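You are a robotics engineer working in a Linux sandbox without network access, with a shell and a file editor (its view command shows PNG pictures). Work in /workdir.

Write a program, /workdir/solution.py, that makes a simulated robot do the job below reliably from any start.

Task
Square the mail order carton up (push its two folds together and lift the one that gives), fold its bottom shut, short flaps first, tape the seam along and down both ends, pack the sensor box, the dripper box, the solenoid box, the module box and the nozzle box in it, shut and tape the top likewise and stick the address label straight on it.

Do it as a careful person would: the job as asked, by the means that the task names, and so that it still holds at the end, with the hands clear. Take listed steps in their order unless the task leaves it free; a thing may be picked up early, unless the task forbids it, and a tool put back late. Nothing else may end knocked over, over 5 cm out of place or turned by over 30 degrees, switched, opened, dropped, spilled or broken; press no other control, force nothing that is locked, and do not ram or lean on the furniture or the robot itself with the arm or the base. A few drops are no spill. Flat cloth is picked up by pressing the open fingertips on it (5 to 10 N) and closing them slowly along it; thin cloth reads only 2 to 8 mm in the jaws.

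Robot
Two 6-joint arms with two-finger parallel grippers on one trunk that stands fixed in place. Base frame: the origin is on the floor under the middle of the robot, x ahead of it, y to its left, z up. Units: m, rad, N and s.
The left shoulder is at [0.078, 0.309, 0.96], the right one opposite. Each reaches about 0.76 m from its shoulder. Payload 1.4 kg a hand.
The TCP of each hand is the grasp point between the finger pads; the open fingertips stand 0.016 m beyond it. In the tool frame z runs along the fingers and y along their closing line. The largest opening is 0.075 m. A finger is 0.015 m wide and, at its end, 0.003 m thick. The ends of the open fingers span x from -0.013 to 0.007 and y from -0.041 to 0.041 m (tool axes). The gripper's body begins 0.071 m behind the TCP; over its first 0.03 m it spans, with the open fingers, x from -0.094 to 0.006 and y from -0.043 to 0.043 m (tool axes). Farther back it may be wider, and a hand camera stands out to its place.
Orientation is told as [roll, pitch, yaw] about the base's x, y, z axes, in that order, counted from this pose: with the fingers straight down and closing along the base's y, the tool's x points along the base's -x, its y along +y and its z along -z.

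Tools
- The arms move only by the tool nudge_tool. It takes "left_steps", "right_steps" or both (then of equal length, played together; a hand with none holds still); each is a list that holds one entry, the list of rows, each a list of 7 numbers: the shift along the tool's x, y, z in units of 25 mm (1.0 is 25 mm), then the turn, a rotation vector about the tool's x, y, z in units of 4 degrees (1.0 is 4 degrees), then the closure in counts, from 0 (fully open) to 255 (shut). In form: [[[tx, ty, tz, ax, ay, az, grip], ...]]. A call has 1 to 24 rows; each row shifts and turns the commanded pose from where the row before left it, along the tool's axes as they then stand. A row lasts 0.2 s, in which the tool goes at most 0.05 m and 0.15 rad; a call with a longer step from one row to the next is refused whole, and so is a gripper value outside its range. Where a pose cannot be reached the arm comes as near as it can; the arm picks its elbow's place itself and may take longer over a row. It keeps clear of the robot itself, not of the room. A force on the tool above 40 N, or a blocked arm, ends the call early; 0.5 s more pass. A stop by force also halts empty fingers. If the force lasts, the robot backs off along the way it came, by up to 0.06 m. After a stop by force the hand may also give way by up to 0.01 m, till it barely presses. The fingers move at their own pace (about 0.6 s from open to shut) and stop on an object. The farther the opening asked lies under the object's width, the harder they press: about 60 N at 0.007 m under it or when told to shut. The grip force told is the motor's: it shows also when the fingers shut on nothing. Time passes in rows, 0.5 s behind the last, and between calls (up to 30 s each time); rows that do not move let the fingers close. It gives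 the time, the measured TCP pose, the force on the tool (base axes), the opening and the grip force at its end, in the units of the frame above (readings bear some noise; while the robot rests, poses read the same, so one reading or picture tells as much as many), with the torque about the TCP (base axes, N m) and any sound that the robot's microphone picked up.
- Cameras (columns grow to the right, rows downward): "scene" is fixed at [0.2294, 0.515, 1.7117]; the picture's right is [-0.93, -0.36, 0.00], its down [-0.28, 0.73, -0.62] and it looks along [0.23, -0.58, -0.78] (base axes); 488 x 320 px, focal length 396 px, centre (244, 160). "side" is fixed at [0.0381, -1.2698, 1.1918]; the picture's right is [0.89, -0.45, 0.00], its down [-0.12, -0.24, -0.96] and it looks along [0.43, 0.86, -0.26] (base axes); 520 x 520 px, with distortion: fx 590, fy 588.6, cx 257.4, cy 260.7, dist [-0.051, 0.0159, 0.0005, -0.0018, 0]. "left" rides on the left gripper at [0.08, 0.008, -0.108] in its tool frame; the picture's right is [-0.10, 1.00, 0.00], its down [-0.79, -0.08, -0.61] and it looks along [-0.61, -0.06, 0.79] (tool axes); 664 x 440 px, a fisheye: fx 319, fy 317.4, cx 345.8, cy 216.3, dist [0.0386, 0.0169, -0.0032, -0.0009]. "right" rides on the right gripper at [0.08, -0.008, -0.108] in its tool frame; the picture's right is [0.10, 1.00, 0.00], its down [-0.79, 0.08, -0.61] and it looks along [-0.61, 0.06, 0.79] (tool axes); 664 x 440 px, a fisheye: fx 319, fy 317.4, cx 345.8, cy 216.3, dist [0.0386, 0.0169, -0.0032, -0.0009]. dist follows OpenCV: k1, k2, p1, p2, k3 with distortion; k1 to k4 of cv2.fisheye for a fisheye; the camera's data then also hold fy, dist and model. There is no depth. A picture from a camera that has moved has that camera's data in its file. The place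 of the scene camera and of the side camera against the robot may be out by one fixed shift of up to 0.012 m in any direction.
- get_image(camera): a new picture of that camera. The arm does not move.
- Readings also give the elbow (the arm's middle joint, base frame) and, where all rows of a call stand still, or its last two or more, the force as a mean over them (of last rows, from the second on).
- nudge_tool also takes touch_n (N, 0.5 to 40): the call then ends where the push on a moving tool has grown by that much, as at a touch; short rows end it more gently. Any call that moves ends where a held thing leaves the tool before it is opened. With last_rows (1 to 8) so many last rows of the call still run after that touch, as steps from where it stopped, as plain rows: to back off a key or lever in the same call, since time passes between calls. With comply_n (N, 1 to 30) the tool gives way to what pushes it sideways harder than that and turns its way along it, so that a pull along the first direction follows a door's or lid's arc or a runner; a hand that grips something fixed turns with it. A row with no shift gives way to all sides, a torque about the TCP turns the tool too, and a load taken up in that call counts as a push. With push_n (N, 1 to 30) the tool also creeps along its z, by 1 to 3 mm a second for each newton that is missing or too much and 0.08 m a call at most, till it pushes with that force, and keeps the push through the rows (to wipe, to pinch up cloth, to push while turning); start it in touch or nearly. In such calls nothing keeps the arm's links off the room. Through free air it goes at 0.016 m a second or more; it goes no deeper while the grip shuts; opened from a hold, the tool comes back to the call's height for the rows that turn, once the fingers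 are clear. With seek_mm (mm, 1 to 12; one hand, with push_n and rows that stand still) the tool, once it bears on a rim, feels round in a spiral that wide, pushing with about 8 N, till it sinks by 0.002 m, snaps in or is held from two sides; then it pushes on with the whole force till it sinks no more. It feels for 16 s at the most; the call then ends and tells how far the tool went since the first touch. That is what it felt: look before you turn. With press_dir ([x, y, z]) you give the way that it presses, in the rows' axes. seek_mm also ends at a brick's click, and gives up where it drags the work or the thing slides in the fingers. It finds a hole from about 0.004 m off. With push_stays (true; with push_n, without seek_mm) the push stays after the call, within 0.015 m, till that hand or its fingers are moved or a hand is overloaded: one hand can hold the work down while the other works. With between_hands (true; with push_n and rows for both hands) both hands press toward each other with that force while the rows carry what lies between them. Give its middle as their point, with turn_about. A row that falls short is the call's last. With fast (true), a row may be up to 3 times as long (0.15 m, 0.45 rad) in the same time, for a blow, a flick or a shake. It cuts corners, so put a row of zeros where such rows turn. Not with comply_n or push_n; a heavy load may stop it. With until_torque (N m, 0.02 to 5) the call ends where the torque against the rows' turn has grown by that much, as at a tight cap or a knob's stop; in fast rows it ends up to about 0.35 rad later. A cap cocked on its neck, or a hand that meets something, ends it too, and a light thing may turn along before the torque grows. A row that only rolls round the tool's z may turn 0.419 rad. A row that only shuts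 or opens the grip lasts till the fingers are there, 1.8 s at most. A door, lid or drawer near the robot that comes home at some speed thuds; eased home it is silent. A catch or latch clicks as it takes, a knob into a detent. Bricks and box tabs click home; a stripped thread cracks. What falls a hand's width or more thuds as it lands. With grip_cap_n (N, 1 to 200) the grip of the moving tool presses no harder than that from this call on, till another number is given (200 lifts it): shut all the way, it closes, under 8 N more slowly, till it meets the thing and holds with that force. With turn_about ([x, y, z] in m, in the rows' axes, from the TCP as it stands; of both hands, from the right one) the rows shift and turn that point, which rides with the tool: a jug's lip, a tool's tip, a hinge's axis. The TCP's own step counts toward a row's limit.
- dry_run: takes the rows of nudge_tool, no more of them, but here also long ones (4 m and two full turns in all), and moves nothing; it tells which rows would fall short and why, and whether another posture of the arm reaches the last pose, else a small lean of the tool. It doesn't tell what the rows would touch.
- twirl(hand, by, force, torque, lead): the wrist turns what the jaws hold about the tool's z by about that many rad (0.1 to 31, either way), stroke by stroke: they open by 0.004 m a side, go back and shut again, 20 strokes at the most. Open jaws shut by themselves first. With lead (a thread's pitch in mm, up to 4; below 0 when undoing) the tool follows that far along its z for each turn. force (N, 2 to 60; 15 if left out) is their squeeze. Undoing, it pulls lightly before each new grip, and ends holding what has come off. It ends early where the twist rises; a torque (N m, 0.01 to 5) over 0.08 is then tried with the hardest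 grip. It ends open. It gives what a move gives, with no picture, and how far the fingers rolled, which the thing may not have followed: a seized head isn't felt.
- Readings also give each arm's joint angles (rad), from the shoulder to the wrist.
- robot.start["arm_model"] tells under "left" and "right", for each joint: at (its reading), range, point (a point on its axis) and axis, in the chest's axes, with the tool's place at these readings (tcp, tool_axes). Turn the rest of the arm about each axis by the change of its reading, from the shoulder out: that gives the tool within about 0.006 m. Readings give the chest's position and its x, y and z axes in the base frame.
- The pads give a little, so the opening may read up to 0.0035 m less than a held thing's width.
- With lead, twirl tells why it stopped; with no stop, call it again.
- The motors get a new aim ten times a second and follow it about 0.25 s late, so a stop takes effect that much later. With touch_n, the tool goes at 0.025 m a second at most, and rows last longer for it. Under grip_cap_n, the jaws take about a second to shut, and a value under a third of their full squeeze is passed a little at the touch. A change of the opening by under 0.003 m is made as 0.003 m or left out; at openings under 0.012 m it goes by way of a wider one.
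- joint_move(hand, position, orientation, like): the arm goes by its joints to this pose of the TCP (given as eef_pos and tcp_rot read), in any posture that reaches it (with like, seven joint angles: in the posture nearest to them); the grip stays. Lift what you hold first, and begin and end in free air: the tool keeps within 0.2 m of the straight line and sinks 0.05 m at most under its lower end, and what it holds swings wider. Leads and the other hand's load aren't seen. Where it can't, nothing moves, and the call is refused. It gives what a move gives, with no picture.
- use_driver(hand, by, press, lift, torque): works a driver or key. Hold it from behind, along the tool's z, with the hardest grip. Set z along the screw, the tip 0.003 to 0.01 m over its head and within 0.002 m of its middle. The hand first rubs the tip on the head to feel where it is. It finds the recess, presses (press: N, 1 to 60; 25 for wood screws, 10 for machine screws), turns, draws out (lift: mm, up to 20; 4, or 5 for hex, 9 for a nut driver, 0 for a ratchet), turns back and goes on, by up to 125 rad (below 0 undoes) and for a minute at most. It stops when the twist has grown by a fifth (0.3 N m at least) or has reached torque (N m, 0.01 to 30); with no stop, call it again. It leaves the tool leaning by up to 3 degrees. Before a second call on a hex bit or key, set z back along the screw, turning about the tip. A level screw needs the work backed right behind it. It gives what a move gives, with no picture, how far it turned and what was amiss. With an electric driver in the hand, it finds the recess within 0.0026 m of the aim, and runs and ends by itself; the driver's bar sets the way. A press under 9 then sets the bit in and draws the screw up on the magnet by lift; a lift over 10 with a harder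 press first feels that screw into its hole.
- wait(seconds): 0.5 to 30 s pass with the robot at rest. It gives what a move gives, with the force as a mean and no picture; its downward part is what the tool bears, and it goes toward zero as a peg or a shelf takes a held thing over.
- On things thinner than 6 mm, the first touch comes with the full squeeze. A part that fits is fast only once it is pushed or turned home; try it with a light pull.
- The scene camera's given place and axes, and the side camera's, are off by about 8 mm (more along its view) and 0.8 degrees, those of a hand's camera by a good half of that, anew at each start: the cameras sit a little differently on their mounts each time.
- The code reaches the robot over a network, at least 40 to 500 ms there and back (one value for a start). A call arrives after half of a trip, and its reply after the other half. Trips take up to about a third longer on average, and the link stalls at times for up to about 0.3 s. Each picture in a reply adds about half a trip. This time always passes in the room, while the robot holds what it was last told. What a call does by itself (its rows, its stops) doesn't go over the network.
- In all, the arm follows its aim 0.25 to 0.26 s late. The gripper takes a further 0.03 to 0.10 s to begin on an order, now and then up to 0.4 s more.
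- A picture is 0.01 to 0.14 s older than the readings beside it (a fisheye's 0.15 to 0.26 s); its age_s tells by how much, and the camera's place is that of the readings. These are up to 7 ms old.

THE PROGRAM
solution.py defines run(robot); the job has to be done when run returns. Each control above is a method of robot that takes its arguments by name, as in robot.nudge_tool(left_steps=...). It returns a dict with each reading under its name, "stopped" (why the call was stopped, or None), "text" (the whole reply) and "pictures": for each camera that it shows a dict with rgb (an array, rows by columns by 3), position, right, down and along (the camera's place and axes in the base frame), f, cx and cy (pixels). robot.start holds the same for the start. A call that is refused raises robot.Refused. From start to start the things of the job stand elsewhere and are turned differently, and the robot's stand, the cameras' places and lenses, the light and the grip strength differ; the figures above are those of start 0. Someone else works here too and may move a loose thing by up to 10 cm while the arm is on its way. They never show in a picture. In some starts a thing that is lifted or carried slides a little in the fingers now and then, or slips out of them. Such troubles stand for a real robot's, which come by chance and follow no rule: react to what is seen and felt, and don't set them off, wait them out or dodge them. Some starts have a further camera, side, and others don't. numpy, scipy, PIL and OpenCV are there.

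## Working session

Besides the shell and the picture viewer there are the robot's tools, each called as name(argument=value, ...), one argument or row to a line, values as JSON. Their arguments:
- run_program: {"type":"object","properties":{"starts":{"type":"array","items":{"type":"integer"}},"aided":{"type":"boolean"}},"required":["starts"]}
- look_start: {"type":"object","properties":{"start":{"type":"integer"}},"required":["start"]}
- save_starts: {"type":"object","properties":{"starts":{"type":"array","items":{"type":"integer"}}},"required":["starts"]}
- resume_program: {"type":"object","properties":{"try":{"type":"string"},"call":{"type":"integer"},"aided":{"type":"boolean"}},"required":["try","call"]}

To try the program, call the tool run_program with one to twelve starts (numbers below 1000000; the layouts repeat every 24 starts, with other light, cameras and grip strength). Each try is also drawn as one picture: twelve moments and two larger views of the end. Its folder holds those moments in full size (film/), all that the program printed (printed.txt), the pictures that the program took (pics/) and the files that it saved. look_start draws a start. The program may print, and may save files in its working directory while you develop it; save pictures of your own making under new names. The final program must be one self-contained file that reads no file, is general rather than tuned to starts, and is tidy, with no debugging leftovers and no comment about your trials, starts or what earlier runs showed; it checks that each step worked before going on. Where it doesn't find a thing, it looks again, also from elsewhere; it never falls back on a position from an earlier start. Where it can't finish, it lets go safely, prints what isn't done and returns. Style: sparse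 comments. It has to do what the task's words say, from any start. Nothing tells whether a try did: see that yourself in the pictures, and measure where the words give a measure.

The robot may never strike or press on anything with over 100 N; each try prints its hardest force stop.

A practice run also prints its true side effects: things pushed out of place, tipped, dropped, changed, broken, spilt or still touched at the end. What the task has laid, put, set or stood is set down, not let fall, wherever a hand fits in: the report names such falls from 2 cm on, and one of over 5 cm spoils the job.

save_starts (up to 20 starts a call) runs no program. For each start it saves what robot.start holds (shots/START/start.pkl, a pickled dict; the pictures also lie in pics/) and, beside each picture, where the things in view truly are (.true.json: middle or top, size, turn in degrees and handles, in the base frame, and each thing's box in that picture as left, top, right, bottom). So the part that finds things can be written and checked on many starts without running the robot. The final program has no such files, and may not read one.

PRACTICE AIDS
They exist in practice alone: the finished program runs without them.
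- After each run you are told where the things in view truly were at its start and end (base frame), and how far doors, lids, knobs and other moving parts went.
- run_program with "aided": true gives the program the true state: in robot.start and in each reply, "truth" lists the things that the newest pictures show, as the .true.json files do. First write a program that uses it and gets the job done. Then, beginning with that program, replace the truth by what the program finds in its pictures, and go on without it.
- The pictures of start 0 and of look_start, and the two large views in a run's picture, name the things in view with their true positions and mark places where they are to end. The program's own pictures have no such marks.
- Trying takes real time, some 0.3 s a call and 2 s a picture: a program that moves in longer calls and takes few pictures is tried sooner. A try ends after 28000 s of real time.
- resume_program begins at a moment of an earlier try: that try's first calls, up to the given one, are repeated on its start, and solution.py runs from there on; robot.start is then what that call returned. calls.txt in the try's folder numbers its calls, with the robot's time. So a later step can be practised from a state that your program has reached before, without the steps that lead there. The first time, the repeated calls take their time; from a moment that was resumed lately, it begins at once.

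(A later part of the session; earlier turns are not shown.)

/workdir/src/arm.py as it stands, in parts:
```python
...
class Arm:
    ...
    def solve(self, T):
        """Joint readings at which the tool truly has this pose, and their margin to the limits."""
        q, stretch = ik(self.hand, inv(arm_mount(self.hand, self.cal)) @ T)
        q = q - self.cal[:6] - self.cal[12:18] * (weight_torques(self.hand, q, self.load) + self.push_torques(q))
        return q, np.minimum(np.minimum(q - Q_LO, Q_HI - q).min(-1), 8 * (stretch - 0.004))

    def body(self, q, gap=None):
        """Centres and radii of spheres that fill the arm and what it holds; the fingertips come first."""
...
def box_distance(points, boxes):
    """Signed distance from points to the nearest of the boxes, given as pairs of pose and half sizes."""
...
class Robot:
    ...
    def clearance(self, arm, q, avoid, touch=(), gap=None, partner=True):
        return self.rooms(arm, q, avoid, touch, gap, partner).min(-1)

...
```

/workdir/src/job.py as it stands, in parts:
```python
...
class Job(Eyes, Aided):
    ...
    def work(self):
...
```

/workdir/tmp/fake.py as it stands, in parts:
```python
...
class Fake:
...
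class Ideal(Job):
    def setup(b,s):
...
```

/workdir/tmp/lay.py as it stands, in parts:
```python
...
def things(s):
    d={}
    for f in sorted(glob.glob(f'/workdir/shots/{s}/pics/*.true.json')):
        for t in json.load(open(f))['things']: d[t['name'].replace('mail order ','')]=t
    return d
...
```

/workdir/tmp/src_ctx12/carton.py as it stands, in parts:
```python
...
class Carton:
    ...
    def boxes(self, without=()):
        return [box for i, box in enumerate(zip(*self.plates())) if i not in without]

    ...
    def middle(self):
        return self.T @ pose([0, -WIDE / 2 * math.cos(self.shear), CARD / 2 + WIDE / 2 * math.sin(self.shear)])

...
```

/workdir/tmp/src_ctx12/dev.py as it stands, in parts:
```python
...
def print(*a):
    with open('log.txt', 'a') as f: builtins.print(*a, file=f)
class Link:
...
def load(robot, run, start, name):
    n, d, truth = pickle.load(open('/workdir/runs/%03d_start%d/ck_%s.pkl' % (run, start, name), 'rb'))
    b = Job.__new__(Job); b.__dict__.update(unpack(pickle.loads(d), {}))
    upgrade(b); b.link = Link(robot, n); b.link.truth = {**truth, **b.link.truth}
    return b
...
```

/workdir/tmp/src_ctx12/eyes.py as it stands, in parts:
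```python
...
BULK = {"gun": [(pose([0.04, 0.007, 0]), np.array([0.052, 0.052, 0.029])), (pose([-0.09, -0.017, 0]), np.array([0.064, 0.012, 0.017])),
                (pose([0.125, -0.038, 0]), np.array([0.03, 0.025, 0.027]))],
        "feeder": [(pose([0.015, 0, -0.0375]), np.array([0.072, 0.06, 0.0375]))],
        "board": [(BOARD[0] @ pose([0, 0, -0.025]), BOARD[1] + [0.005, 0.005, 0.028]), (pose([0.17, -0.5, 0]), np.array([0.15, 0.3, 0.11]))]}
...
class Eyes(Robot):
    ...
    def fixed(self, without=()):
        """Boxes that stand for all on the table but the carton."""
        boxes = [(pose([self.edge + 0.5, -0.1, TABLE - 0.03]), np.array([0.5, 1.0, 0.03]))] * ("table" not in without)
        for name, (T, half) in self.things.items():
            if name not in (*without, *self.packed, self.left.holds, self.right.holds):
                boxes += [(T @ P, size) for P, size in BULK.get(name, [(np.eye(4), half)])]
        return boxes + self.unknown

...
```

```bash
cd /workdir && sed -n '/def gun_ways/,/def can_tape/p' src/job.py; sed -n '/def can_tape/,/def box_grasps/p;/def label_spot/,/def slide_carton/p' src/job.py
```

```text
    def gun_ways(self, gun, grasp):
        T = gun @ grasp
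        return np.stack([pose(0.02 * EZ) @ T @ pose([0, 0, -0.05]), T, pose(0.04 * EZ) @ T], -3)

    def rate_gun(self, guns, cost):
        """For each of the grasps, the best of these poses of the gun to take it at or leave it at, and its worth."""
        ways = self.gun_ways(guns[:, None], GUN_GRASPS).reshape(-1, 3, 4, 4)
        table, *rest = self.fixed(("gun",))
        score = self.rate(self.right, ways, rest + self.carton.boxes(), [table], 0.07, False, 3000).reshape(len(guns), -1)
        worth = 2 * score - cost[:, None] - 10 * (score < 0)
        return guns[worth.argmax(0)], worth.max(0)

    def gun_picks(self):
        """Where the hand can't stand square to the gun, it takes it askew."""
        twist, side = grid(np.arange(-24, 25, 8) * D2R, np.arange(-14, 15, 7) * D2R)
        turned = pose(GUN_GRIP + np.outer(0.04 * np.abs(side), EZ), rz(twist) @ rx(side)) @ pose(-GUN_GRIP)
        return self.rate_gun(self.things["gun"][0] @ turned, 2.5 * np.abs(twist) + 5 * np.abs(side))

    def take_gun(self, gun, grasp):
        R = self.right
        self.approach(R, self.gun_ways(gun, grasp), 0.07)
        way = self.glance(R, "gun") @ self.gun_ways(gun, grasp)
        self.follow({R: way[:2]}, 0.06)
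        self.refine(R, within=0.003)
        self.jaws({R: 0}, grip_cap_n=200)
        print('gun gap', R.gap)  #dev
        if R.gap < 0.01:
            self.doubtful.add("gun")
            raise Failed("the fingers have missed the tape gun")
        self.grasp, R.holds = grasp, "gun"
        R.load = (0.45, apply(inv(grasp), [0, 0.01, 0.01]))
        R.held = np.c_[apply(inv(grasp), GUN_BALLS[:, :3]), GUN_BALLS[:, 3]]
        self.follow({R: way[2]}, 0.06)
        self.aid_note('gun held', R)  #dev

    def put_gun(self, gun):
        R = self.right
        way = self.gun_ways(gun, self.grasp)
        self.approach(R, way[::-1])
        self.follow({R: way[1]}, 0.04)
        R.release()
        self.things["gun"] = gun, self.things["gun"][1]
        self.settle(R)
        self.jaws({R: 0.07})
        self.follow({R: way[0]}, 0.08)
        self.seek("gun", self.shoot(R, "scene"))

    def move_gun(self, spots, cost):
        """Takes the gun to the best of these places."""
        picks, picked = self.gun_picks()
        puts, put = self.rate_gun(spots, cost)
        k = np.argmax(picked + put - 0.3 * np.abs(GUN_TILTS - 0.6))
        print('move gun', puts[k][:2, 3], logr(puts[k][:3, :3])[2] / D2R, 'tilt', GUN_TILTS[k] / D2R, 'askew', logr((inv(self.things['gun'][0]) @ picks[k])[:3, :3]) / D2R, picked[k], put[k])  #dev
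        if min(picked[k], put[k]) < -8:
            raise Failed("the right arm has no posture for moving the tape gun")
        self.take_gun(picks[k], GUN_GRASPS[k])
        self.gun_spot = puts[k]
        self.put_gun(self.gun_spot)

    def gun_is_ready(self):
        ways = self.gun_ways(self.things["gun"][0], TAPING_GRASP)
        return self.gun_spot is not None and self.right.solve(ways)[1].min() > 0.03

    def stage_gun(self):
        """Lays the gun where the right hand can take it the way round that taping needs."""
        if self.gun_spot is None:
            self.home = self.things["gun"][0]
        x, y, yaw = grid(np.arange(0.34, 0.6, 0.02), np.arange(-0.8, -0.56, 0.02), np.arange(0, 101, 10) * D2R)
        spots = pose(np.c_[x, y, 0 * x + GUN_HIGH], rz(yaw))
        balls = GUN_BALLS[:, :3] @ np.swapaxes(spots[:, :3, :3], 1, 2) + spots[:, None, :3, 3]
        room = (box_distance(balls, self.everything(("gun", "table"))) - GUN_BALLS[:, 3]).min(-1)
        keep = (room > 0.04) & np.all(balls[:, :9, :2].min(1) > [self.edge + 0.09, self.rims[0] + 0.04], 1)
        score = self.rate(self.right, self.gun_ways(spots, TAPING_GRASP), self.everything(("gun", "table")), (), 0.07, False)
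        cost = 2 * (1 - np.maximum(score, -1)) + 3 * (score < 0.4) + 10 * np.maximum(0.08 - room, 0)
        cost += 8 * np.maximum(balls[..., 1].max(1) + 0.65, 0) + 8 * np.maximum(self.edge + 0.01 - balls[..., 0].min(1), 0)
        if not keep.any():
            raise Failed("there is no free spot for the tape gun")
        self.move_gun(spots[keep], cost[keep])

    def return_gun(self):
        x, y, twist = grid(np.arange(-2, 3) * 0.012, np.arange(-2, 3) * 0.012, np.arange(-18, 19, 6) * D2R)
        self.move_gun(self.home @ planar(np.c_[x, y, twist]), 30 * np.hypot(x, y) + 2 * np.abs(twist))
        self.gun_home = bool(np.all(np.array(apart(self.things["gun"][0], self.home)) < [0.04, 24 * D2R]))
        self.park(self.right)

    def seam_frame(self):
        """Frame on the middle of the shut flaps: x along the seam toward the left, z up."""
        M = self.carton.middle
        yaw = wrap(math.atan2(M[1, 1], M[0, 1]) - 2.1, math.pi) + 2.1
        return pose([*M[:2, 3], M[2, 3] + HIGH_LONG + CARD / 2], rz(yaw))

    def rolling(self, S, along, up, tilt):
        """The tool's pose with the gun's roller at this place in the seam's frame."""
        c, s = math.cos(tilt * D2R), math.sin(tilt * D2R)
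        A = np.array([[s, -c, 0], [0, 0, 1], [-c, -s, 0]])
        return S @ pose(np.array([along, 0, up]) - A @ ROLLER, A) @ TAPING_GRASP

    def press_top(self, options, gap, partner, cost, check=False):
        """Sets the left hand down on the shut flaps, at the best of these poses that leaves the right arm room."""
        L, c = self.left, self.carton
        ways = pose(np.outer([0.075, 0.03, 0], EZ)) @ options[:, None]
        shut = c.folded(c.upper, (0, 2), math.pi / 2)
        score = self.rate(L, ways, self.fixed(), shut.boxes(), gap, False, cost=cost)
        best = np.argsort(cost - score)[:300]
        q = L.solve(options[best])[0]
        room = np.min([self.clearance(L, q, (), (), gap, p) for p in partner], 0)
        k = np.argmax(np.minimum(score[best], room / 0.025) - cost[best])
        print('hold', score[best[k]].round(2), room[k].round(3), q[k])  #dev
        if min(score[best[k]], room[k] / 0.015) < -0.2:
            raise Failed("the left hand can't hold the flaps")
        way = ways[best[k]]
        self.reach(L, way[0], gap)
        self.refine(L, within=0.003)
        if check:
            self.confirm(L)
        L.push = -8 * EZ
        self.follow({L: way[1]}, 0.06, hold=0)
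        L.push = -20 * EZ
        self.follow({L: way[2]}, 0.04, hold=2)
        self.carton = shut

    def brace(self, partner):
        """Holds the shut carton down by the left half of its top, clear of these postures of the right arm."""
        S = self.seam_frame()
        heading, lean, spin, along, side = grid(np.arange(-75, 31, 15) * D2R, np.arange(25, 71, 15) * D2R, np.arange(-90, 91, 45) * D2R,
                                                (-0.06, -0.03, 0, 0.03, 0.06), (-0.06, -0.045))
        options = tip_pose(apply(S, np.c_[along, side, 0 * side]), aimed(self.left.heading(S[:3, 3]) + heading, lean, spin))
        self.press_top(options, 0, partner, 0.3 * lean + 5 * np.abs(along + 0.02))

    def lift_off(self, arm, height=0.06):
        arm.push = None
        self.follow({arm: pose(height * EZ) @ arm.goal}, 0.08)

    def roller(self, S):
        return apply(inv(S) @ self.right.T @ inv(self.grasp), ROLLER)

    def roll(self, S, along, up, tilt, push=(0, 0), speed=0.04):
        """Rolls the gun to a place in the seam's frame, pressing by push; tells where the roller has got to."""
        R = self.right
        R.push = S[:3, :3] @ [push[0], 0, push[1]]
        self.follow({R: pose(self.drift * S[:3, 1]) @ self.rolling(S, along, up, tilt)}, speed)
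        at = self.roller(S)
        self.drift = np.clip(self.drift - 0.5 * at[1], -0.012, 0.012)
        print('      roll', np.round([along * 1e3, up * 1e3, tilt]), push, '->', (at * 1e3).round(), felt(R) @ S[:3, :3] // 0.5 / 2)  #dev
        return at[0], at[2]

    def start_tape(self, S):
        L, R, r, end = self.left, self.right, ROLLER_R, LONG / 2 + CARD
        partner = R.solve(np.array([self.rolling(S, a, r, -10) for a in (-end, -0.08, -0.035)]))[0]
        along, lean, twist, flip = grid((0.02, 0.035, 0.05), np.arange(-30, 61, 10) * D2R, np.arange(-20, 21, 10) * D2R, (1, -1))
        A = rz(twist) @ frame(ry(lean) @ -EZ, y=flip[:, None] * EY)
        self.press_top(S @ tip_pose(np.outer(along, EX), A), 0.075, partner, np.abs(twist) + 0.5 * np.abs(lean - 0.3) + 5 * along, True)
        R.point, self.drift = apply(inv(self.grasp), ROLLER), 0.0
        self.reach(R, self.rolling(S, -end - r - 0.03, -0.05, -10))
        self.refine(R, within=0.003)
        self.roll(S, -end - r, -0.05, -10)
        self.roll(S, -end - r, -0.05, -10, (7, 0))
        wall = self.roll(S, -end - r, -0.012, -10, (7, 1))[0]
        for up in np.arange(-0.002, 0.05, 0.005):
            if self.roll(S, wall, up, -10, (5, 1))[0] > wall + r:
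                break
        else:
            raise Failed("the tape gun doesn't get over the edge")
        for along in np.linspace(wall + r + 0.022, -0.04, 3):
            at = self.roll(S, along, r, -10, (1, -8))
            if at[1] < 0:
                raise Failed("the tape gun has slipped off the top")

    def end_tape(self, S):
        L, R, r, end = self.left, self.right, ROLLER_R, LONG / 2 + CARD
        self.lift_off(L)
        self.park(L)
        for along, tilt in ((0, -20), (0.045, -33), (0.085, -45)):
            top = self.roll(S, along, r, tilt, (1, -8))[1]
        partner = R.solve(np.array([self.rolling(S, *p) for p in ((0.09, r, -45), (end + r, -0.05, -48), (end + r, -0.04, -15))]))[0]
        self.brace(partner)
        for along in np.arange(end - 0.01, end + 0.04, 0.007):
            if self.roll(S, along, r, -48, (1, -6))[1] < top - r:
                break
        else:
            raise Failed("the tape gun doesn't get over the far edge")
        self.roll(S, end + r, top - r - 0.016, -48, (0, -1))
        self.snapped = False
        for down in np.arange(0.018, 0.06, 0.008):
            if self.roll(S, end + r, top - r - down, -48, (-7, -1))[1] < -0.04 or self.snapped:
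                break
        for tilt in (-48, -40, -32, -24, -16, -8):
            if not self.snapped and tilt > -48:
                self.roll(S, end + max(r, 0.025 * math.sin((tilt + 64) * D2R)), -0.046, tilt, (-5, 0))
            if self.snapped:
                break
        for along, up in ((0.03, -0.045), (0.04, 0), (0.02, 0.05)):
            self.roll(S, end + r + along, up, tilt)
        R.push, R.point = None, TIP * EZ
        self.lift_off(L)

    def can_tape(self):
    def can_tape(self):
        r, end = ROLLER_R, LONG / 2 + CARD
        steps = (-end - r - 0.03, -0.05, -10), (-end, 0.03, -10), (0.085, r, -45), (end + r, -0.05, -48), (end + r, -0.045, -15)
        return self.right.solve(np.array([self.rolling(self.seam_frame(), *step) for step in steps]))[1].min() > 0.05

    def tape_shows(self):
        """Looks at both ends of the shut carton; tells whether tape shows on both and on both halves of the seam."""
        S, end = self.seam_frame(), LONG / 2 + CARD
        for arm in self.arms:
            target = apply(S, [arm.side * end, 0, -0.02])
            options = self.viewpoints(arm, target, (0.18, 0.24, 0.3), (20, 30, 40, 50, 60), range(-90, 91, 30))[0]
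            outside = unit((options @ arm.mount)[:, :3, 3] - target) @ S[:3, 0] * arm.side
            self.reach(arm, options[self.choose(arm, options[:, None], self.everything(), cost=-2 * outside, what="looking at the tape")], hold=2)
        shots = self.shoot(*self.arms, "scene")
        patches = [((side * end,), -np.linspace(0.015, 0.035, 5), side * EX) for side in (-1, 1)]
        patches += [(side * np.linspace(0.01, 0.11, 11), (0,), EZ) for side in (-1, 1)]
        contrasts = [max(tape_contrast(shot, S, *patch) for shot in shots) for patch in patches]
        print('tape contrasts', np.round(contrasts, 2))  #dev
        return min(contrasts) > 0.08

    def tape(self):
        self.park(self.left)
        self.take_gun(self.things["gun"][0], TAPING_GRASP)
        self.see_carton()
        S = self.seam_frame()
        self.start_tape(S)
        self.aid_note('mid tape')  #dev
        self.end_tape(S)
        self.strips += 1
        self.park(self.left)
        self.put_gun(self.gun_spot)
        self.carton = self.carton.but(taped=self.taped + 1)
        try:
            self.see_carton()
            self.tag = 'tape ends'  #dev
            if not self.tape_shows() and self.strips < 3:
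                raise Failed("the tape doesn't show all along the seam and down both ends")
        except Failed:
            self.carton = self.carton.but(taped=self.taped - 1)
            raise
        self.strips, self.long_flaps_shut = 0, False

    def box_grasps(self, name):
    def label_spot(self):
        """Where the label's middle goes: on the right half of the top, its long side along the seam."""
        return self.foot_frame() @ pose([0, -0.04, 2 * HIGH_LONG + 1.5 * CARD])

    def label_way(self, spot, grasp):
        """Tool poses that touch the label's far edge down, lay it flat from there and draw away."""
        steps = ((0.076, 0.1, 25), (0.076, 0.07, 25), (0.077, 0.056, 25), (0.089, 0.038, 25), (0.096, 0.02, 25), (0.098, 0.009, 27),
                 (0.098, 0.014, 27), (0.135, 0.022, 27), (0.14, 0.08, 27))
        return np.stack([spot @ tip_pose([LABEL[0] - back, 0, up], ry(pitch * D2R) @ grasp) for back, up, pitch in steps], -3)

    def take_label(self):
        L = self.left
        self.seek("feeder")
        P = self.things["feeder"][0]
        heading, pitch, flip = grid(np.arange(-30, 31, 10) * D2R, np.arange(5, 31, 5) * D2R, (1, -1))
        grasp = frame(rz(heading)[..., 0], y=flip[:, None] * EZ)
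        T = P @ tip_pose([0.016 - LABEL[0], 0, 0], ry(pitch) @ grasp)
        pick = np.stack([pose(-0.04 * P[:3, 0]) @ T, T, pose(0.04 * EZ) @ T, pose(0.1 * EZ) @ T], 1)
        feeder = P @ FEEDER[0], FEEDER[1]
        score = np.minimum(self.rate(L, pick, self.everything(("feeder",)), [feeder], 0.03, False),
                           self.rate(L, self.label_way(self.label_spot(), grasp), self.fixed(), self.carton.boxes(), 0.0, False))
        k = np.argmax(score - np.abs(heading) - pitch)
        print('label', score[k], heading[k] / D2R, pitch[k] / D2R, flip[k])  #dev
        self.approach(L, pick[k], 0.03, 0.002)
        self.glance(L, "feeder")
        self.aid_note('label near', L)  #dev
        self.follow({L: pick[k, 1]}, 0.05)
        self.refine(L, within=0.002)
        self.jaws({L: 0}, grip_cap_n=20)
        self.follow({L: pick[k, 2:]}, 0.05)
        self.grasp, L.holds = grasp[k], "label"
        self.aid_note('label held', L)  #dev
        sheet = np.c_[grid((0.025, 0.055, 0.085), (-0.022, 0.022)).T, np.zeros(6)] @ ry(0.23).T
        L.held = np.c_[sheet @ grasp[k] + TIP * EZ, np.full(6, 0.02)]

    def stick_label(self):
        L, R, spot = self.left, self.right, self.label_spot()
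        way = self.label_way(spot, self.grasp)
        press = [(0.03, 0, 0.07), (0.03, 0, 0.015), (0.03, 0, 0), (0, 0, 0)]
        rub = [(x, y, 0) for y, s in ((0, 1), (0.028, -1), (-0.028, 1)) for x in (-0.058 * s, 0, 0.058 * s)]
        apart_from = [L.solve(way[5])[0]] * len(press) + [False] * len(rub)
        tips = apply(spot, press + rub)
        self.approach(L, way)
        self.confirm(L)
        self.follow({L: way[1]}, 0.06)
        self.refine(L)
        L.held = None
        poses = self.tip_way(R, tips, np.tile(-EZ, (len(tips), 1)), [self.carton] * len(tips), range(12), apart_from, "pressing the label")
        self.follow({L: way[2:6]}, 0.03)
        self.reach(R, poses[0], 0)
        self.follow({R: poses[1]}, 0.06)
        self.refine(R, within=0.003)
        R.push = -5 * EZ
        self.follow({R: poses[2:4]}, 0.04)
        self.follow({L: way[6]}, 0.04, grips={L: 0.014})
        L.release()
        self.labelled = True
        self.follow({L: way[7:]}, 0.04)
        self.brace(R.solve(poses[3:])[0])
        self.follow({R: poses[4:]}, 0.05)
        self.lift_off(R)
        self.lift_off(L)
        self.see_carton()

    def slide_carton(self, target):
```

```bash
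cd /workdir && sed -n '1,/def calibrate/p' src/eyes.py; sed -n '/def glance/,/def see_carton/p' src/eyes.py
```

```text
# ---------------------------------------------------------------- looking
FINGERTIPS = np.array([[0.0055, -0.0398, TIP], [0.0055, 0.0398, TIP]])
ABOVE_FINGERS = rx(-0.27)
CALIBRATION_VIEWS = 13
# the parts of the table that are searched first, as middle and reach
AREAS = {"board": ((0.85, -0.2), (0.2, 0.3)), "feeder": ((0.66, 0.08), (0.2, 0.3)), "gun": ((0.52, -0.6), (0.22, 0.25)),
         **dict.fromkeys(BOXES, ((0.56, 0.05), (0.3, 0.45)))}
# the room that things take up which aren't plain boxes
BULK = {"gun": [(pose([0.04, 0.007, 0]), np.array([0.052, 0.052, 0.029])), (pose([-0.09, -0.017, 0]), np.array([0.064, 0.012, 0.017])),
                (pose([0.125, -0.038, 0]), np.array([0.03, 0.025, 0.027]))],
        "feeder": [(pose([0.015, 0, -0.0375]), np.array([0.072, 0.06, 0.0375]))],
        "board": [(BOARD[0] @ pose([0, 0, -0.025]), BOARD[1] + [0.005, 0.005, 0.028]), (pose([0.17, -0.5, 0]), np.array([0.15, 0.3, 0.11]))]}


def unsmall(T):
    return np.concatenate([T[..., :3, 3], logr(T[..., :3, :3])], -1)


def find_flat(shots):
    """The flat carton, as cameras show it that may be off by centimetres, and the share of its outline found."""
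    carton = Carton(pose((TABLE + CARD / 2) * EZ))
    poses, halves = carton.plates()
    axes = [*area((0.47, -0.15), (0.21, 0.3), 0.03), around(0, 0.8, 0.13)]
    T = planar(scan(shots, face_points(poses, halves, 200), ON_CARD, planar, axes)[0][0])
    x, _, share = fit(shots, lambda x: T @ planar(x) @ pose(x[3] * EZ) @ poses, halves, (0.03, 0.03, 0.1, 0.02), CARD_COLOURS, (0.03, 0.015, 0.008))
    return carton.but(T=T @ planar(x) @ carton.T), share


def camera_error(shot, carton, sigma, search=0.0):
    """The shift and turn of a camera with which it sees the carton as given, their information, and the share of the outline found."""
    poses, halves = carton.plates()
    x, T = np.zeros(6), shot.T
    if search:
        points = face_points(poses, halves, 200)
        x[3:] = scan([shot], points, ON_CARD, lambda X: T @ pose(np.zeros(3), Rot.from_rotvec(-X).as_matrix()) @ inv(T),
                     [around(0, search, 0.05)] * 3)[0][0]
    return fit([shot], lambda x: T @ inv(T @ small(x)) @ poses, halves, sigma, CARD_COLOURS, (0.025, 0.012, 0.006, 0.003), x)


def find_fingertips(shots, view):
    """The pixels of the open fingertips, which stay dark in all of a hand's pictures."""
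    light = np.percentile([shot.tone[..., 2] for shot in shots], 75, axis=0)
    tips = []
    for column, row in view.astype(int):
        window = light[row - 35:row + 35, column - 30:column + 30]
        dark = window < (np.percentile(window, 5) + np.median(window[:10])) / 2
        parts = cv2.connectedComponents(dark.astype(np.uint8))[1]
        rows, columns = np.nonzero(parts == 1 + np.argmax(np.bincount(parts.ravel(), minlength=2)[1:]))
        if not len(rows):
            raise Failed("a hand's camera doesn't show its fingers")
        tips.append([column - 30 + columns[rows <= rows.min() + 2].mean(), row - 35 + rows.min()])
    return np.array(tips)


class Eyes(Robot):
    """Keeps track of what is where on the table."""

    def __init__(self, link):
        super().__init__(link)
        self.tints, self.scene_error = {}, np.eye(4)
        self.scene = View(link.start["pictures"]["scene"]).T[:3, 3]
        self.carton, self.calibrated, self.things, self.packed, self.doubtful = None, False, {}, set(), set()
        self.last_seen, self.edge, self.rims = None, 0.25, (-1.0, 0.6)
        self.unknown = [(pose([0.7, -0.1, TABLE]), np.array([0.45, 0.9, 0.11])), (pose([0.9, -0.1, TABLE]), np.array([0.21, 0.9, 0.36]))]

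    def fixed(self, without=()):
        """Boxes that stand for all on the table but the carton."""
        boxes = [(pose([self.edge + 0.5, -0.1, TABLE - 0.03]), np.array([0.5, 1.0, 0.03]))] * ("table" not in without)
        for name, (T, half) in self.things.items():
            if name not in (*without, *self.packed, self.left.holds, self.right.holds):
                boxes += [(T @ P, size) for P, size in BULK.get(name, [(np.eye(4), half)])]
        return boxes + self.unknown

    def everything(self, without=()):
        return self.fixed(without) + (self.carton.boxes() if self.carton else [])

    def reach(self, arm, T, gap=None, hold=1):
        self.go(arm, T, self.everything(), gap, hold)

    def hides(self, arm, q, target, size):
        """How far the arm reaches into the scene camera's view of a thing of this size."""
        centres, radii = arm.body(q)
        far = norm(target - self.scene)
        beside = (norm(np.cross(centres - target, (self.scene - target) / far)) - radii) * far / norm(centres - self.scene)
        return np.maximum(size - beside.min(-1), 0)

    def park(self, arm):
        headings = arm.side * np.arange(35, 96, 10) * D2R
        options = tip_pose(arm.base + 0.27 * rz(headings)[..., 0], aimed(headings, 0.15))
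        hidden = self.hides(arm, arm.solve(options)[0], np.array([0.46, -0.14, TABLE]), 0.28)
        T = options[np.argmin(hidden + 0.03 * np.abs(headings))]
        if apart(T, arm.goal)[0] > 0.01:
            self.reach(arm, T)

    def shoot(self, *cameras):
        spheres = [np.concatenate(column) for column in zip(*(arm.body(arm.q) for arm in self.arms))]
        shots = []
        for camera in cameras:
            reply = self.link.get_image(camera=getattr(camera, "hand", camera))
            (name, pic), = reply["pictures"].items()
            T = camera.T @ camera.mount if name in SIDE else View(pic).T @ self.scene_error
            shots.append(Shot(pic, T, spheres, self.tints.get(name)))
            self.tints.setdefault(name, shots[-1].tint)
            shots[-1].name = name; record(self, shots[-1], pic, spheres, reply)  #dev
        return shots

    def viewpoints(self, arm, target, distances, heights, rolls):
        """Tool poses at which the hand's camera has the target in the clear part of its picture."""
        heading, height, far, roll = grid(np.arange(-120, 121, 15) * D2R, np.array(heights) * D2R, distances, np.array(rolls) * D2R)
        A = aimed(arm.heading(target) + heading, math.pi / 2 - height, roll) @ rz(math.pi / 2)
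        return pose(target - far[:, None] * A[..., 2], A @ ABOVE_FINGERS) @ inv(arm.mount), np.abs(roll)

    def view_from(self, arm, target, distance, other_view=False, steep=False):
        """Takes a hand to where its camera sees the target well and the arm doesn't hide it from the scene camera."""
        options, rolled = self.viewpoints(arm, target, distance * np.array([0.85, 1, 1.2, 1.45]), (35, 45, 55, 65, 75), (-40, -20, 0, 20, 40))
        q, margin = arm.solve(options)
        options, q, rolled = (part[margin > 0.08] for part in (options, q, rolled))
        if not len(options):
            return False
        eye = (options @ arm.mount)[:, :3, 3] - target
        cost = (0.25 * np.abs(q - arm.q).max(-1) + 0.4 * rolled + 2 * np.abs(np.log(norm(eye) / distance)) + (2 + 18 * steep) * np.abs(unit(eye)[:, 2] - 0.8 - 0.2 * steep)
                + 6 * self.hides(arm, q, target, 0.45 * distance) - 0.8 * arm.side * unit(eye)[:, 1])
        if other_view:
            cost += 1.2 * unit(eye) @ self.rng.normal(size=3)
        some = np.argsort(cost)[:250]
        room = self.clearance(arm, q[some], self.everything())
        if room.max() < 0.02:
            return False
        self.reach(arm, options[some[np.argmin(cost[some] + 100 * np.maximum(0.04 - room, 0))]], hold=2)
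        return True

    def look(self, target, distance, arms=None, other_view=False, steep=False):
        """Pictures of a place from the free hands and from the scene camera."""
        target = np.array(target, float)
        arms = sorted((arm for arm in arms or self.arms if not arm.holds), key=lambda arm: norm(arm.tip - target))
        return self.shoot(*[arm for arm in arms if self.view_from(arm, target, distance, other_view, steep)], "scene")

    def calibration_poses(self, arm):
        """Postures, as unlike as can be, from which a hand sees the flat carton."""
        options = self.viewpoints(arm, self.carton.middle[:3, 3], (0.3, 0.36, 0.43, 0.52), (40, 50, 60, 70, 82), range(-120, 121, 30))[0]
        q, margin = arm.solve(options)
        options, q = options[margin > 0.12], q[margin > 0.12]
        free = self.clearance(arm, q, self.everything()) > 0.035
        options, q = options[free], q[free]
        chosen = [norm(q - arm.q).argmin()]
        while len(chosen) < CALIBRATION_VIEWS:
            chosen.append(norm((q[:, None] - q[chosen]) * [2, 1, 1, 1, 1, 0.7]).min(1).argmax())
        for k in range(1, len(chosen)):
            chosen[k:] = sorted(chosen[k:], key=lambda i: np.abs(q[i] - q[chosen[k - 1]]).max())
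        return options[chosen]

    def watch_flat(self, arm):
        """What a hand's camera sees of the flat carton and of its own fingers, from many postures."""
        self.park(self.other(arm))
        shots, views = [], []
        for T in self.calibration_poses(arm):
            self.reach(arm, T, 0.075, hold=2)
            shots += self.shoot(arm)
            x, info, share = camera_error(shots[-1], self.carton, [0.03] * 3 + [0.08] * 3, 0.15)
            if share > 0.5:
                noise = np.linalg.inv(info) + np.diag([0.0004] * 3 + [0.0015] * 3) ** 2
                views.append((*arm.state(), shots[-1].T, x, np.linalg.cholesky(np.linalg.inv(noise)).T))
        if len(views) < 8:
            raise Failed("the %s hand's camera doesn't see the flat carton" % arm.hand)
        tips = find_fingertips(shots, shots[0].project(FINGERTIPS, arm.mount))
        return [np.array(column) for column in zip(*views)], shots[0], tips

    def adjust(self, watched):
        """Fits both arms' errors and the carton's place to what the hands saw."""
        M = self.carton.middle

        def misfits(x):
            back = M @ inv(planar(x[60:])) @ inv(M)
            parts = [x[60:] / [0.03, 0.03, 0.05]]
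            for arm, z, ((q, tau, play, T, error, root), shot, tips) in zip(self.arms, x[:60].reshape(2, 30), watched):
                cal = CAL_MEAN + z * CAL_SIGMA
                mount = camera_mount(arm.hand) @ small(cal[6:12])
                off = (root @ (unsmall(inv(T) @ back @ true_pose(arm.hand, cal, q, tau, play) @ mount) - error)[..., None])[..., 0]
                parts += [z, (off / (1 + (off ** 2).mean(1, keepdims=True) / 4) ** 0.25).ravel(), (shot.project(FINGERTIPS, mount) - tips).ravel()]
            return np.concatenate(parts)

        result = least_squares(misfits, np.zeros(63), max_nfev=25)
        self.last_fit = result  #dev
        for arm, z in zip(self.arms, result.x[:60].reshape(2, 30)):
            arm.cal = CAL_MEAN + z * CAL_SIGMA
            arm.goal = arm.T
        self.carton.moved(M @ planar(result.x[60:]) @ inv(M))
        return np.sqrt(np.mean(result.fun ** 2))

    def calibrate(self):
    def glance(self, arm, name):
        """Checks from close by that a thing is still where it was; gives the small move that it is off by."""
        (old, size), shots = self.things[name], self.shoot(arm, "scene")
        T, half, share = find_thing(shots, name, old[:2, 3], 0.12, old)
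        if name in BOXES and T[:3, 0] @ old[:3, 0] < 0:
            T = T @ pose(np.zeros(3), rz(math.pi))
        T, half, share = self.aid_thing(name, T, half, share, old)  #dev
        moved = np.any(np.array(apart(T, old)) > [0.014, 0.2]) or np.any(half != size)
        if share > 0.4 and not moved:
            self.things[name] = T, half
            return T @ inv(old)
        if share > 0.55 or self.is_gone(shots, name):
            self.doubtful.add(name)
            raise Failed("the %s isn't where it was" % name)
        return np.eye(4)

    def shows_inside(self, name):
        """Whether a box's colour shows through the mouth of the open carton."""
        M = self.carton.middle
        mouth = apply(M, grid((HIGH_LONG,), np.linspace(-0.46, 0.46, 40) * LONG, np.linspace(-0.44, 0.44, 30) * WIDE).T)
        shots = self.look(M[:3, 3], 0.36, [self.left], steep=True)
        share = max(np.mean(shot.kinds(shot.project(mouth)) == KINDS.index(BOXES[name][0])) for shot in shots)
        print('   inside', name, share)  #dev
        return share > 0.008

    def see_carton(self, *arms):
```

```bash
cd /workdir && cat > tmp/why.py <<'E'
import sys; sys.path.insert(0,'/workdir/tmp')
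from fake import *
from builtins import print
class Done(Exception): pass
def names(b):
    out=[('table',b.fixed()[0])]
    for name,(T,half) in b.things.items():
        if name not in (*b.packed,b.left.holds,b.right.holds): out+=[(name,(T@P,s)) for P,s in BULK.get(name,[(np.eye(4),half)])]
    return out
def why(b,arm,poses,gap,carton=False):
    N=names(b)+[('c%d'%i,bx) for i,bx in enumerate(b.carton.boxes())]*carton
    for T in poses:
        q,m=arm.solve(T); cs,r=arm.body(q,gap); d=np.array([box_distance(cs,[bx])-r for n,bx in N]); d[0,:4]=1
        i,j=np.unravel_index(d.argmin(),d.shape); print('   ',N[i][0],'sphere',j,d.min().round(3),'margin',m.round(2),cs[j],'own',b.clearance(arm,q,[N[0][1]],gap=gap).round(3))
class W(Ideal):
    def fold_way(b,*a):
        w=super().fold_way(*a); print('gun',b.things['gun'][0][:2,3],'carton',b.carton.T[:2,3]); why(b,b.right,w[:5],0.075); raise Done()
class V(Ideal):
    def approach(b,arm,way,gap=None,within=0.003):
        if gap==0.03: print(b.things['feeder'][0][:2,3],b.carton.middle[:2,3]); why(b,arm,way,0.03,True); why(b,arm,way[:1],arm.gap,True); raise Done()
        super().approach(arm,way,gap,within)
if __name__=='__main__':
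  for s in sys.argv[1:]:
    b=(V if s[0]=='L' else W)(Link(Fake(int(s.strip('L'))))); b.setup(int(s.strip('L'))); print(s)
    try: b.work()
    except Done: pass
E
python3 tmp/why.py 0 3 4 22 L22; grep "^label\|plan" tmp/fk22/log.txt | head
```

```text
0
gun [ 0.46 -0.64] carton [ 0.577 -0.2  ]
    gun sphere 7 0.029 margin 0.59 [ 0.47  -0.543  0.831] own 0.057
    gun sphere 11 -0.004 margin 0.59 [ 0.479 -0.558  0.792] own 0.001
    gun sphere 13 0.005 margin 0.6 [ 0.5   -0.546  0.806] own 0.0
    table sphere 5 0.012 margin 0.61 [ 0.485 -0.483  0.763] own -0.0
    gun sphere 13 0.035 margin 0.61 [ 0.505 -0.525  0.831] own 0.025
3
gun [ 0.42 -0.7 ] carton [ 0.577 -0.25 ]
    gun sphere 11 0.03 margin 0.45 [ 0.449 -0.608  0.834] own 0.056
    gun sphere 13 -0.002 margin 0.45 [ 0.457 -0.623  0.793] own -0.0
    table sphere 5 0.003 margin 0.48 [ 0.469 -0.547  0.754] own -0.001
    table sphere 5 0.003 margin 0.51 [ 0.473 -0.527  0.754] own -0.001
    table sphere 5 0.028 margin 0.52 [ 0.474 -0.525  0.779] own 0.024
4
gun [ 0.44 -0.66] carton [ 0.581 -0.242]
    gun sphere 13 0.0 margin 0.54 [ 0.4   -0.604  0.806] own 0.053
    table sphere 11 -0.004 margin 0.55 [ 0.403 -0.577  0.751] own -0.004
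    table sphere 11 -0.005 margin 0.59 [ 0.411 -0.553  0.75 ] own -0.005
    table sphere 11 -0.005 margin 0.63 [ 0.417 -0.534  0.75 ] own -0.005
    gun sphere 20 0.009 margin 0.63 [ 0.401 -0.58   0.794] own 0.02
22
gun [ 0.4 -0.7] carton [ 0.597 -0.278]
    gun sphere 7 0.029 margin 0.29 [ 0.444 -0.604  0.831] own 0.057
    gun sphere 11 -0.004 margin 0.34 [ 0.454 -0.619  0.792] own 0.001
    gun sphere 13 0.007 margin 0.46 [ 0.479 -0.608  0.806] own 0.0
    table sphere 5 0.012 margin 0.55 [ 0.466 -0.546  0.763] own -0.0
    table sphere 5 0.036 margin 0.55 [ 0.467 -0.544  0.787] own 0.025
L22
[ 0.705 -0.073] [ 0.46 -0.14]
    c8 sphere 22 -0.017 margin -0.02 [ 0.511 -0.06   0.859] own 0.057
    feeder sphere 0 -0.009 margin 0.02 [ 0.657 -0.091  0.801] own 0.057
    c8 sphere 17 0.013 margin 0.02 [ 0.565 -0.081  0.869] own 0.097
    c8 sphere 17 0.067 margin 0.02 [ 0.565 -0.081  0.929] own 0.138
    c8 sphere 22 -0.017 margin -0.02 [ 0.511 -0.06   0.859] own 0.06
   plan 0.597 -0.278 -21.0 room [0.009]
   plan 0.597 -0.278 -21.0 room [0.009]
label -1.1101314469126409 -20.0 25.0 -1.0
```

```bash
cd /workdir && for s in $(seq 0 23); do echo "$s $(grep -m1 '^label' tmp/fk$s/log.txt | awk '{printf "%.2f %s %s %s", $2,$3,$4,$5}') $(python3 - <<E
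import json,glob
for f in glob.glob('shots/$s/pics/*.true.json')+glob.glob('shots/$s/*.true.json'):
    d=json.load(open(f)); d=d if isinstance(d,list) else d.get('things',d)
    t=[x for x in d if x['name']=='address label']
    if t: print(t[0]['centre'][:2],t[0]['yaw']); break
E
)"; done | paste - - ; sed -n '/def wall_way/,/def lay_down/p' src/job.py; grep -n "^FEEDER\|^LABEL" src/*.py
```

```text
0  [0.705, 0.045] -90.0	1 0.27 -20.0 20.0 -1.0 [0.678, -0.041] -84.0
2 0.87 -10.0 5.0 -1.0 [0.7, 0.104] -76.0	3  [0.705, -0.005] -90.0
4  [0.752, -0.027] -86.0	5 0.89 -10.0 25.0 -1.0 [0.668, 0.022] -83.0
6 1.00 0.0 10.0 1.0 [0.686, 0.12] -107.0	7 1.00 0.0 10.0 1.0 [0.611, 0.147] -79.0
8 1.00 0.0 10.0 1.0 [0.623, 0.099] -93.0	9 0.94 0.0 14.999999999999998 1.0 [0.625, 0.104] -109.0
10 1.00 0.0 14.999999999999998 1.0 [0.614, 0.084] -100.0	11 1.00 0.0 25.0 1.0 [0.671, 0.084] -81.0
12 1.00 0.0 10.0 1.0 [0.643, 0.14] -84.0	13 1.00 0.0 10.0 1.0 [0.655, 0.145] -90.0
14 1.00 0.0 25.0 1.0 [0.705, 0.045] -90.0	15 1.00 0.0 10.0 1.0 [0.655, 0.095] -90.0
16 1.00 0.0 14.999999999999998 1.0 [0.655, 0.195] -90.0	17 0.97 0.0 29.999999999999996 -1.0 [0.655, 0.045] -90.0
18 1.00 0.0 10.0 -1.0 [0.684, 0.197] -114.0	19 0.91 -10.0 25.0 -1.0 [0.605, 0.045] -90.0
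20 1.00 0.0 5.0 1.0 [0.737, 0.06] -94.0	21 0.93 0.0 29.999999999999996 -1.0 [0.698, 0.026] -89.0
22 -1.11 -20.0 25.0 -1.0 [0.705, -0.073] -68.0	23 -0.32 -29.999999999999996 20.0 -1.0 [0.646, 0.041] -58.0
    def wall_way(self, arm, frames, high, offs, what):
        """Tool poses that keep both open fingertips on the long wall at the arm's side, as the carton goes through frames."""
        inward, about, lean = grid((1, -1), np.arange(-40, 41, 10) * D2R, np.arange(15, 76, 5) * D2R)
        normal = -arm.side * EY
        A = frame(normal * np.cos(lean)[:, None] - ry(about)[..., 2] * np.sin(lean)[:, None], x=inward[:, None] * normal)
        tips = high * EZ - np.outer(WIDE / 2 + CARD + np.array(offs), normal)
        local = tip_pose(tips, A[:, None])
        shape = self.carton.but(T=inv(self.foot_frame()) @ self.carton.T)
        hull = np.vstack([PALM, FINGER[2:]])
        room = (box_distance(hull[:, :3] @ np.swapaxes(A, 1, 2) + local[:, np.argmin(offs), None, :3, 3], shape.boxes()) - hull[:, 3]).min(-1)
        cost = 20.0 * (room < 0.003) + 1.0 * (inward > 0) + 0.5 * np.abs(about) + 0.3 * lean
        options = frames @ local
        k = self.choose(arm, options, self.fixed(), (), 0.075, False, cost, what)
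        print('wall', arm.hand, inward[k], about[k] / D2R, lean[k] / D2R, room[k])  #dev
        return options[k]

    def herd(self, target):
        """Slides the standing carton to a place (x, y, yaw) between the fingertips of both hands."""
        start, goal = self.foot_frame(), pose([*target[:2], TABLE], rz(target[2]))
        frames = np.array([between(start, goal, t) for t in (0, 0, 0, 0.33, 0.67, 1, 1)])
        high = 0.065 if self.carton.upper else 0.11
        ways = {arm: self.wall_way(arm, frames, high, (0.04, 0.01, 0, 0, 0, 0, 0.03), "sliding the carton") for arm in self.arms}
        self.reach_both({arm: way[0] for arm, way in ways.items()}, 0.075)
        self.confirm(*self.arms)
        self.follow({arm: way[1] for arm, way in ways.items()}, 0.08)
        self.refine(*self.arms, within=0.003)
        for k in range(2, 6):
            for arm in self.arms:
                arm.push = -min(2.5 * k - 2.5, 5) * arm.side * frames[k, :3, 1]
            self.follow({arm: way[k] for arm, way in ways.items()}, 0.05, hold=0)
        for arm in self.arms:
            arm.push = None
        self.follow({arm: way[6] for arm, way in ways.items()}, 0.06)
        self.carton.moved(goal @ inv(start))
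        self.see_carton()

    def lay_down(self):
src/see.py:193:LABEL, LABEL_HIGH = np.array([0.057, 0.038]), TABLE + 0.075
src/see.py:194:FEEDER = pose([0.026, 0, -0.0375]), np.array([0.059, 0.06, 0.0375])
```

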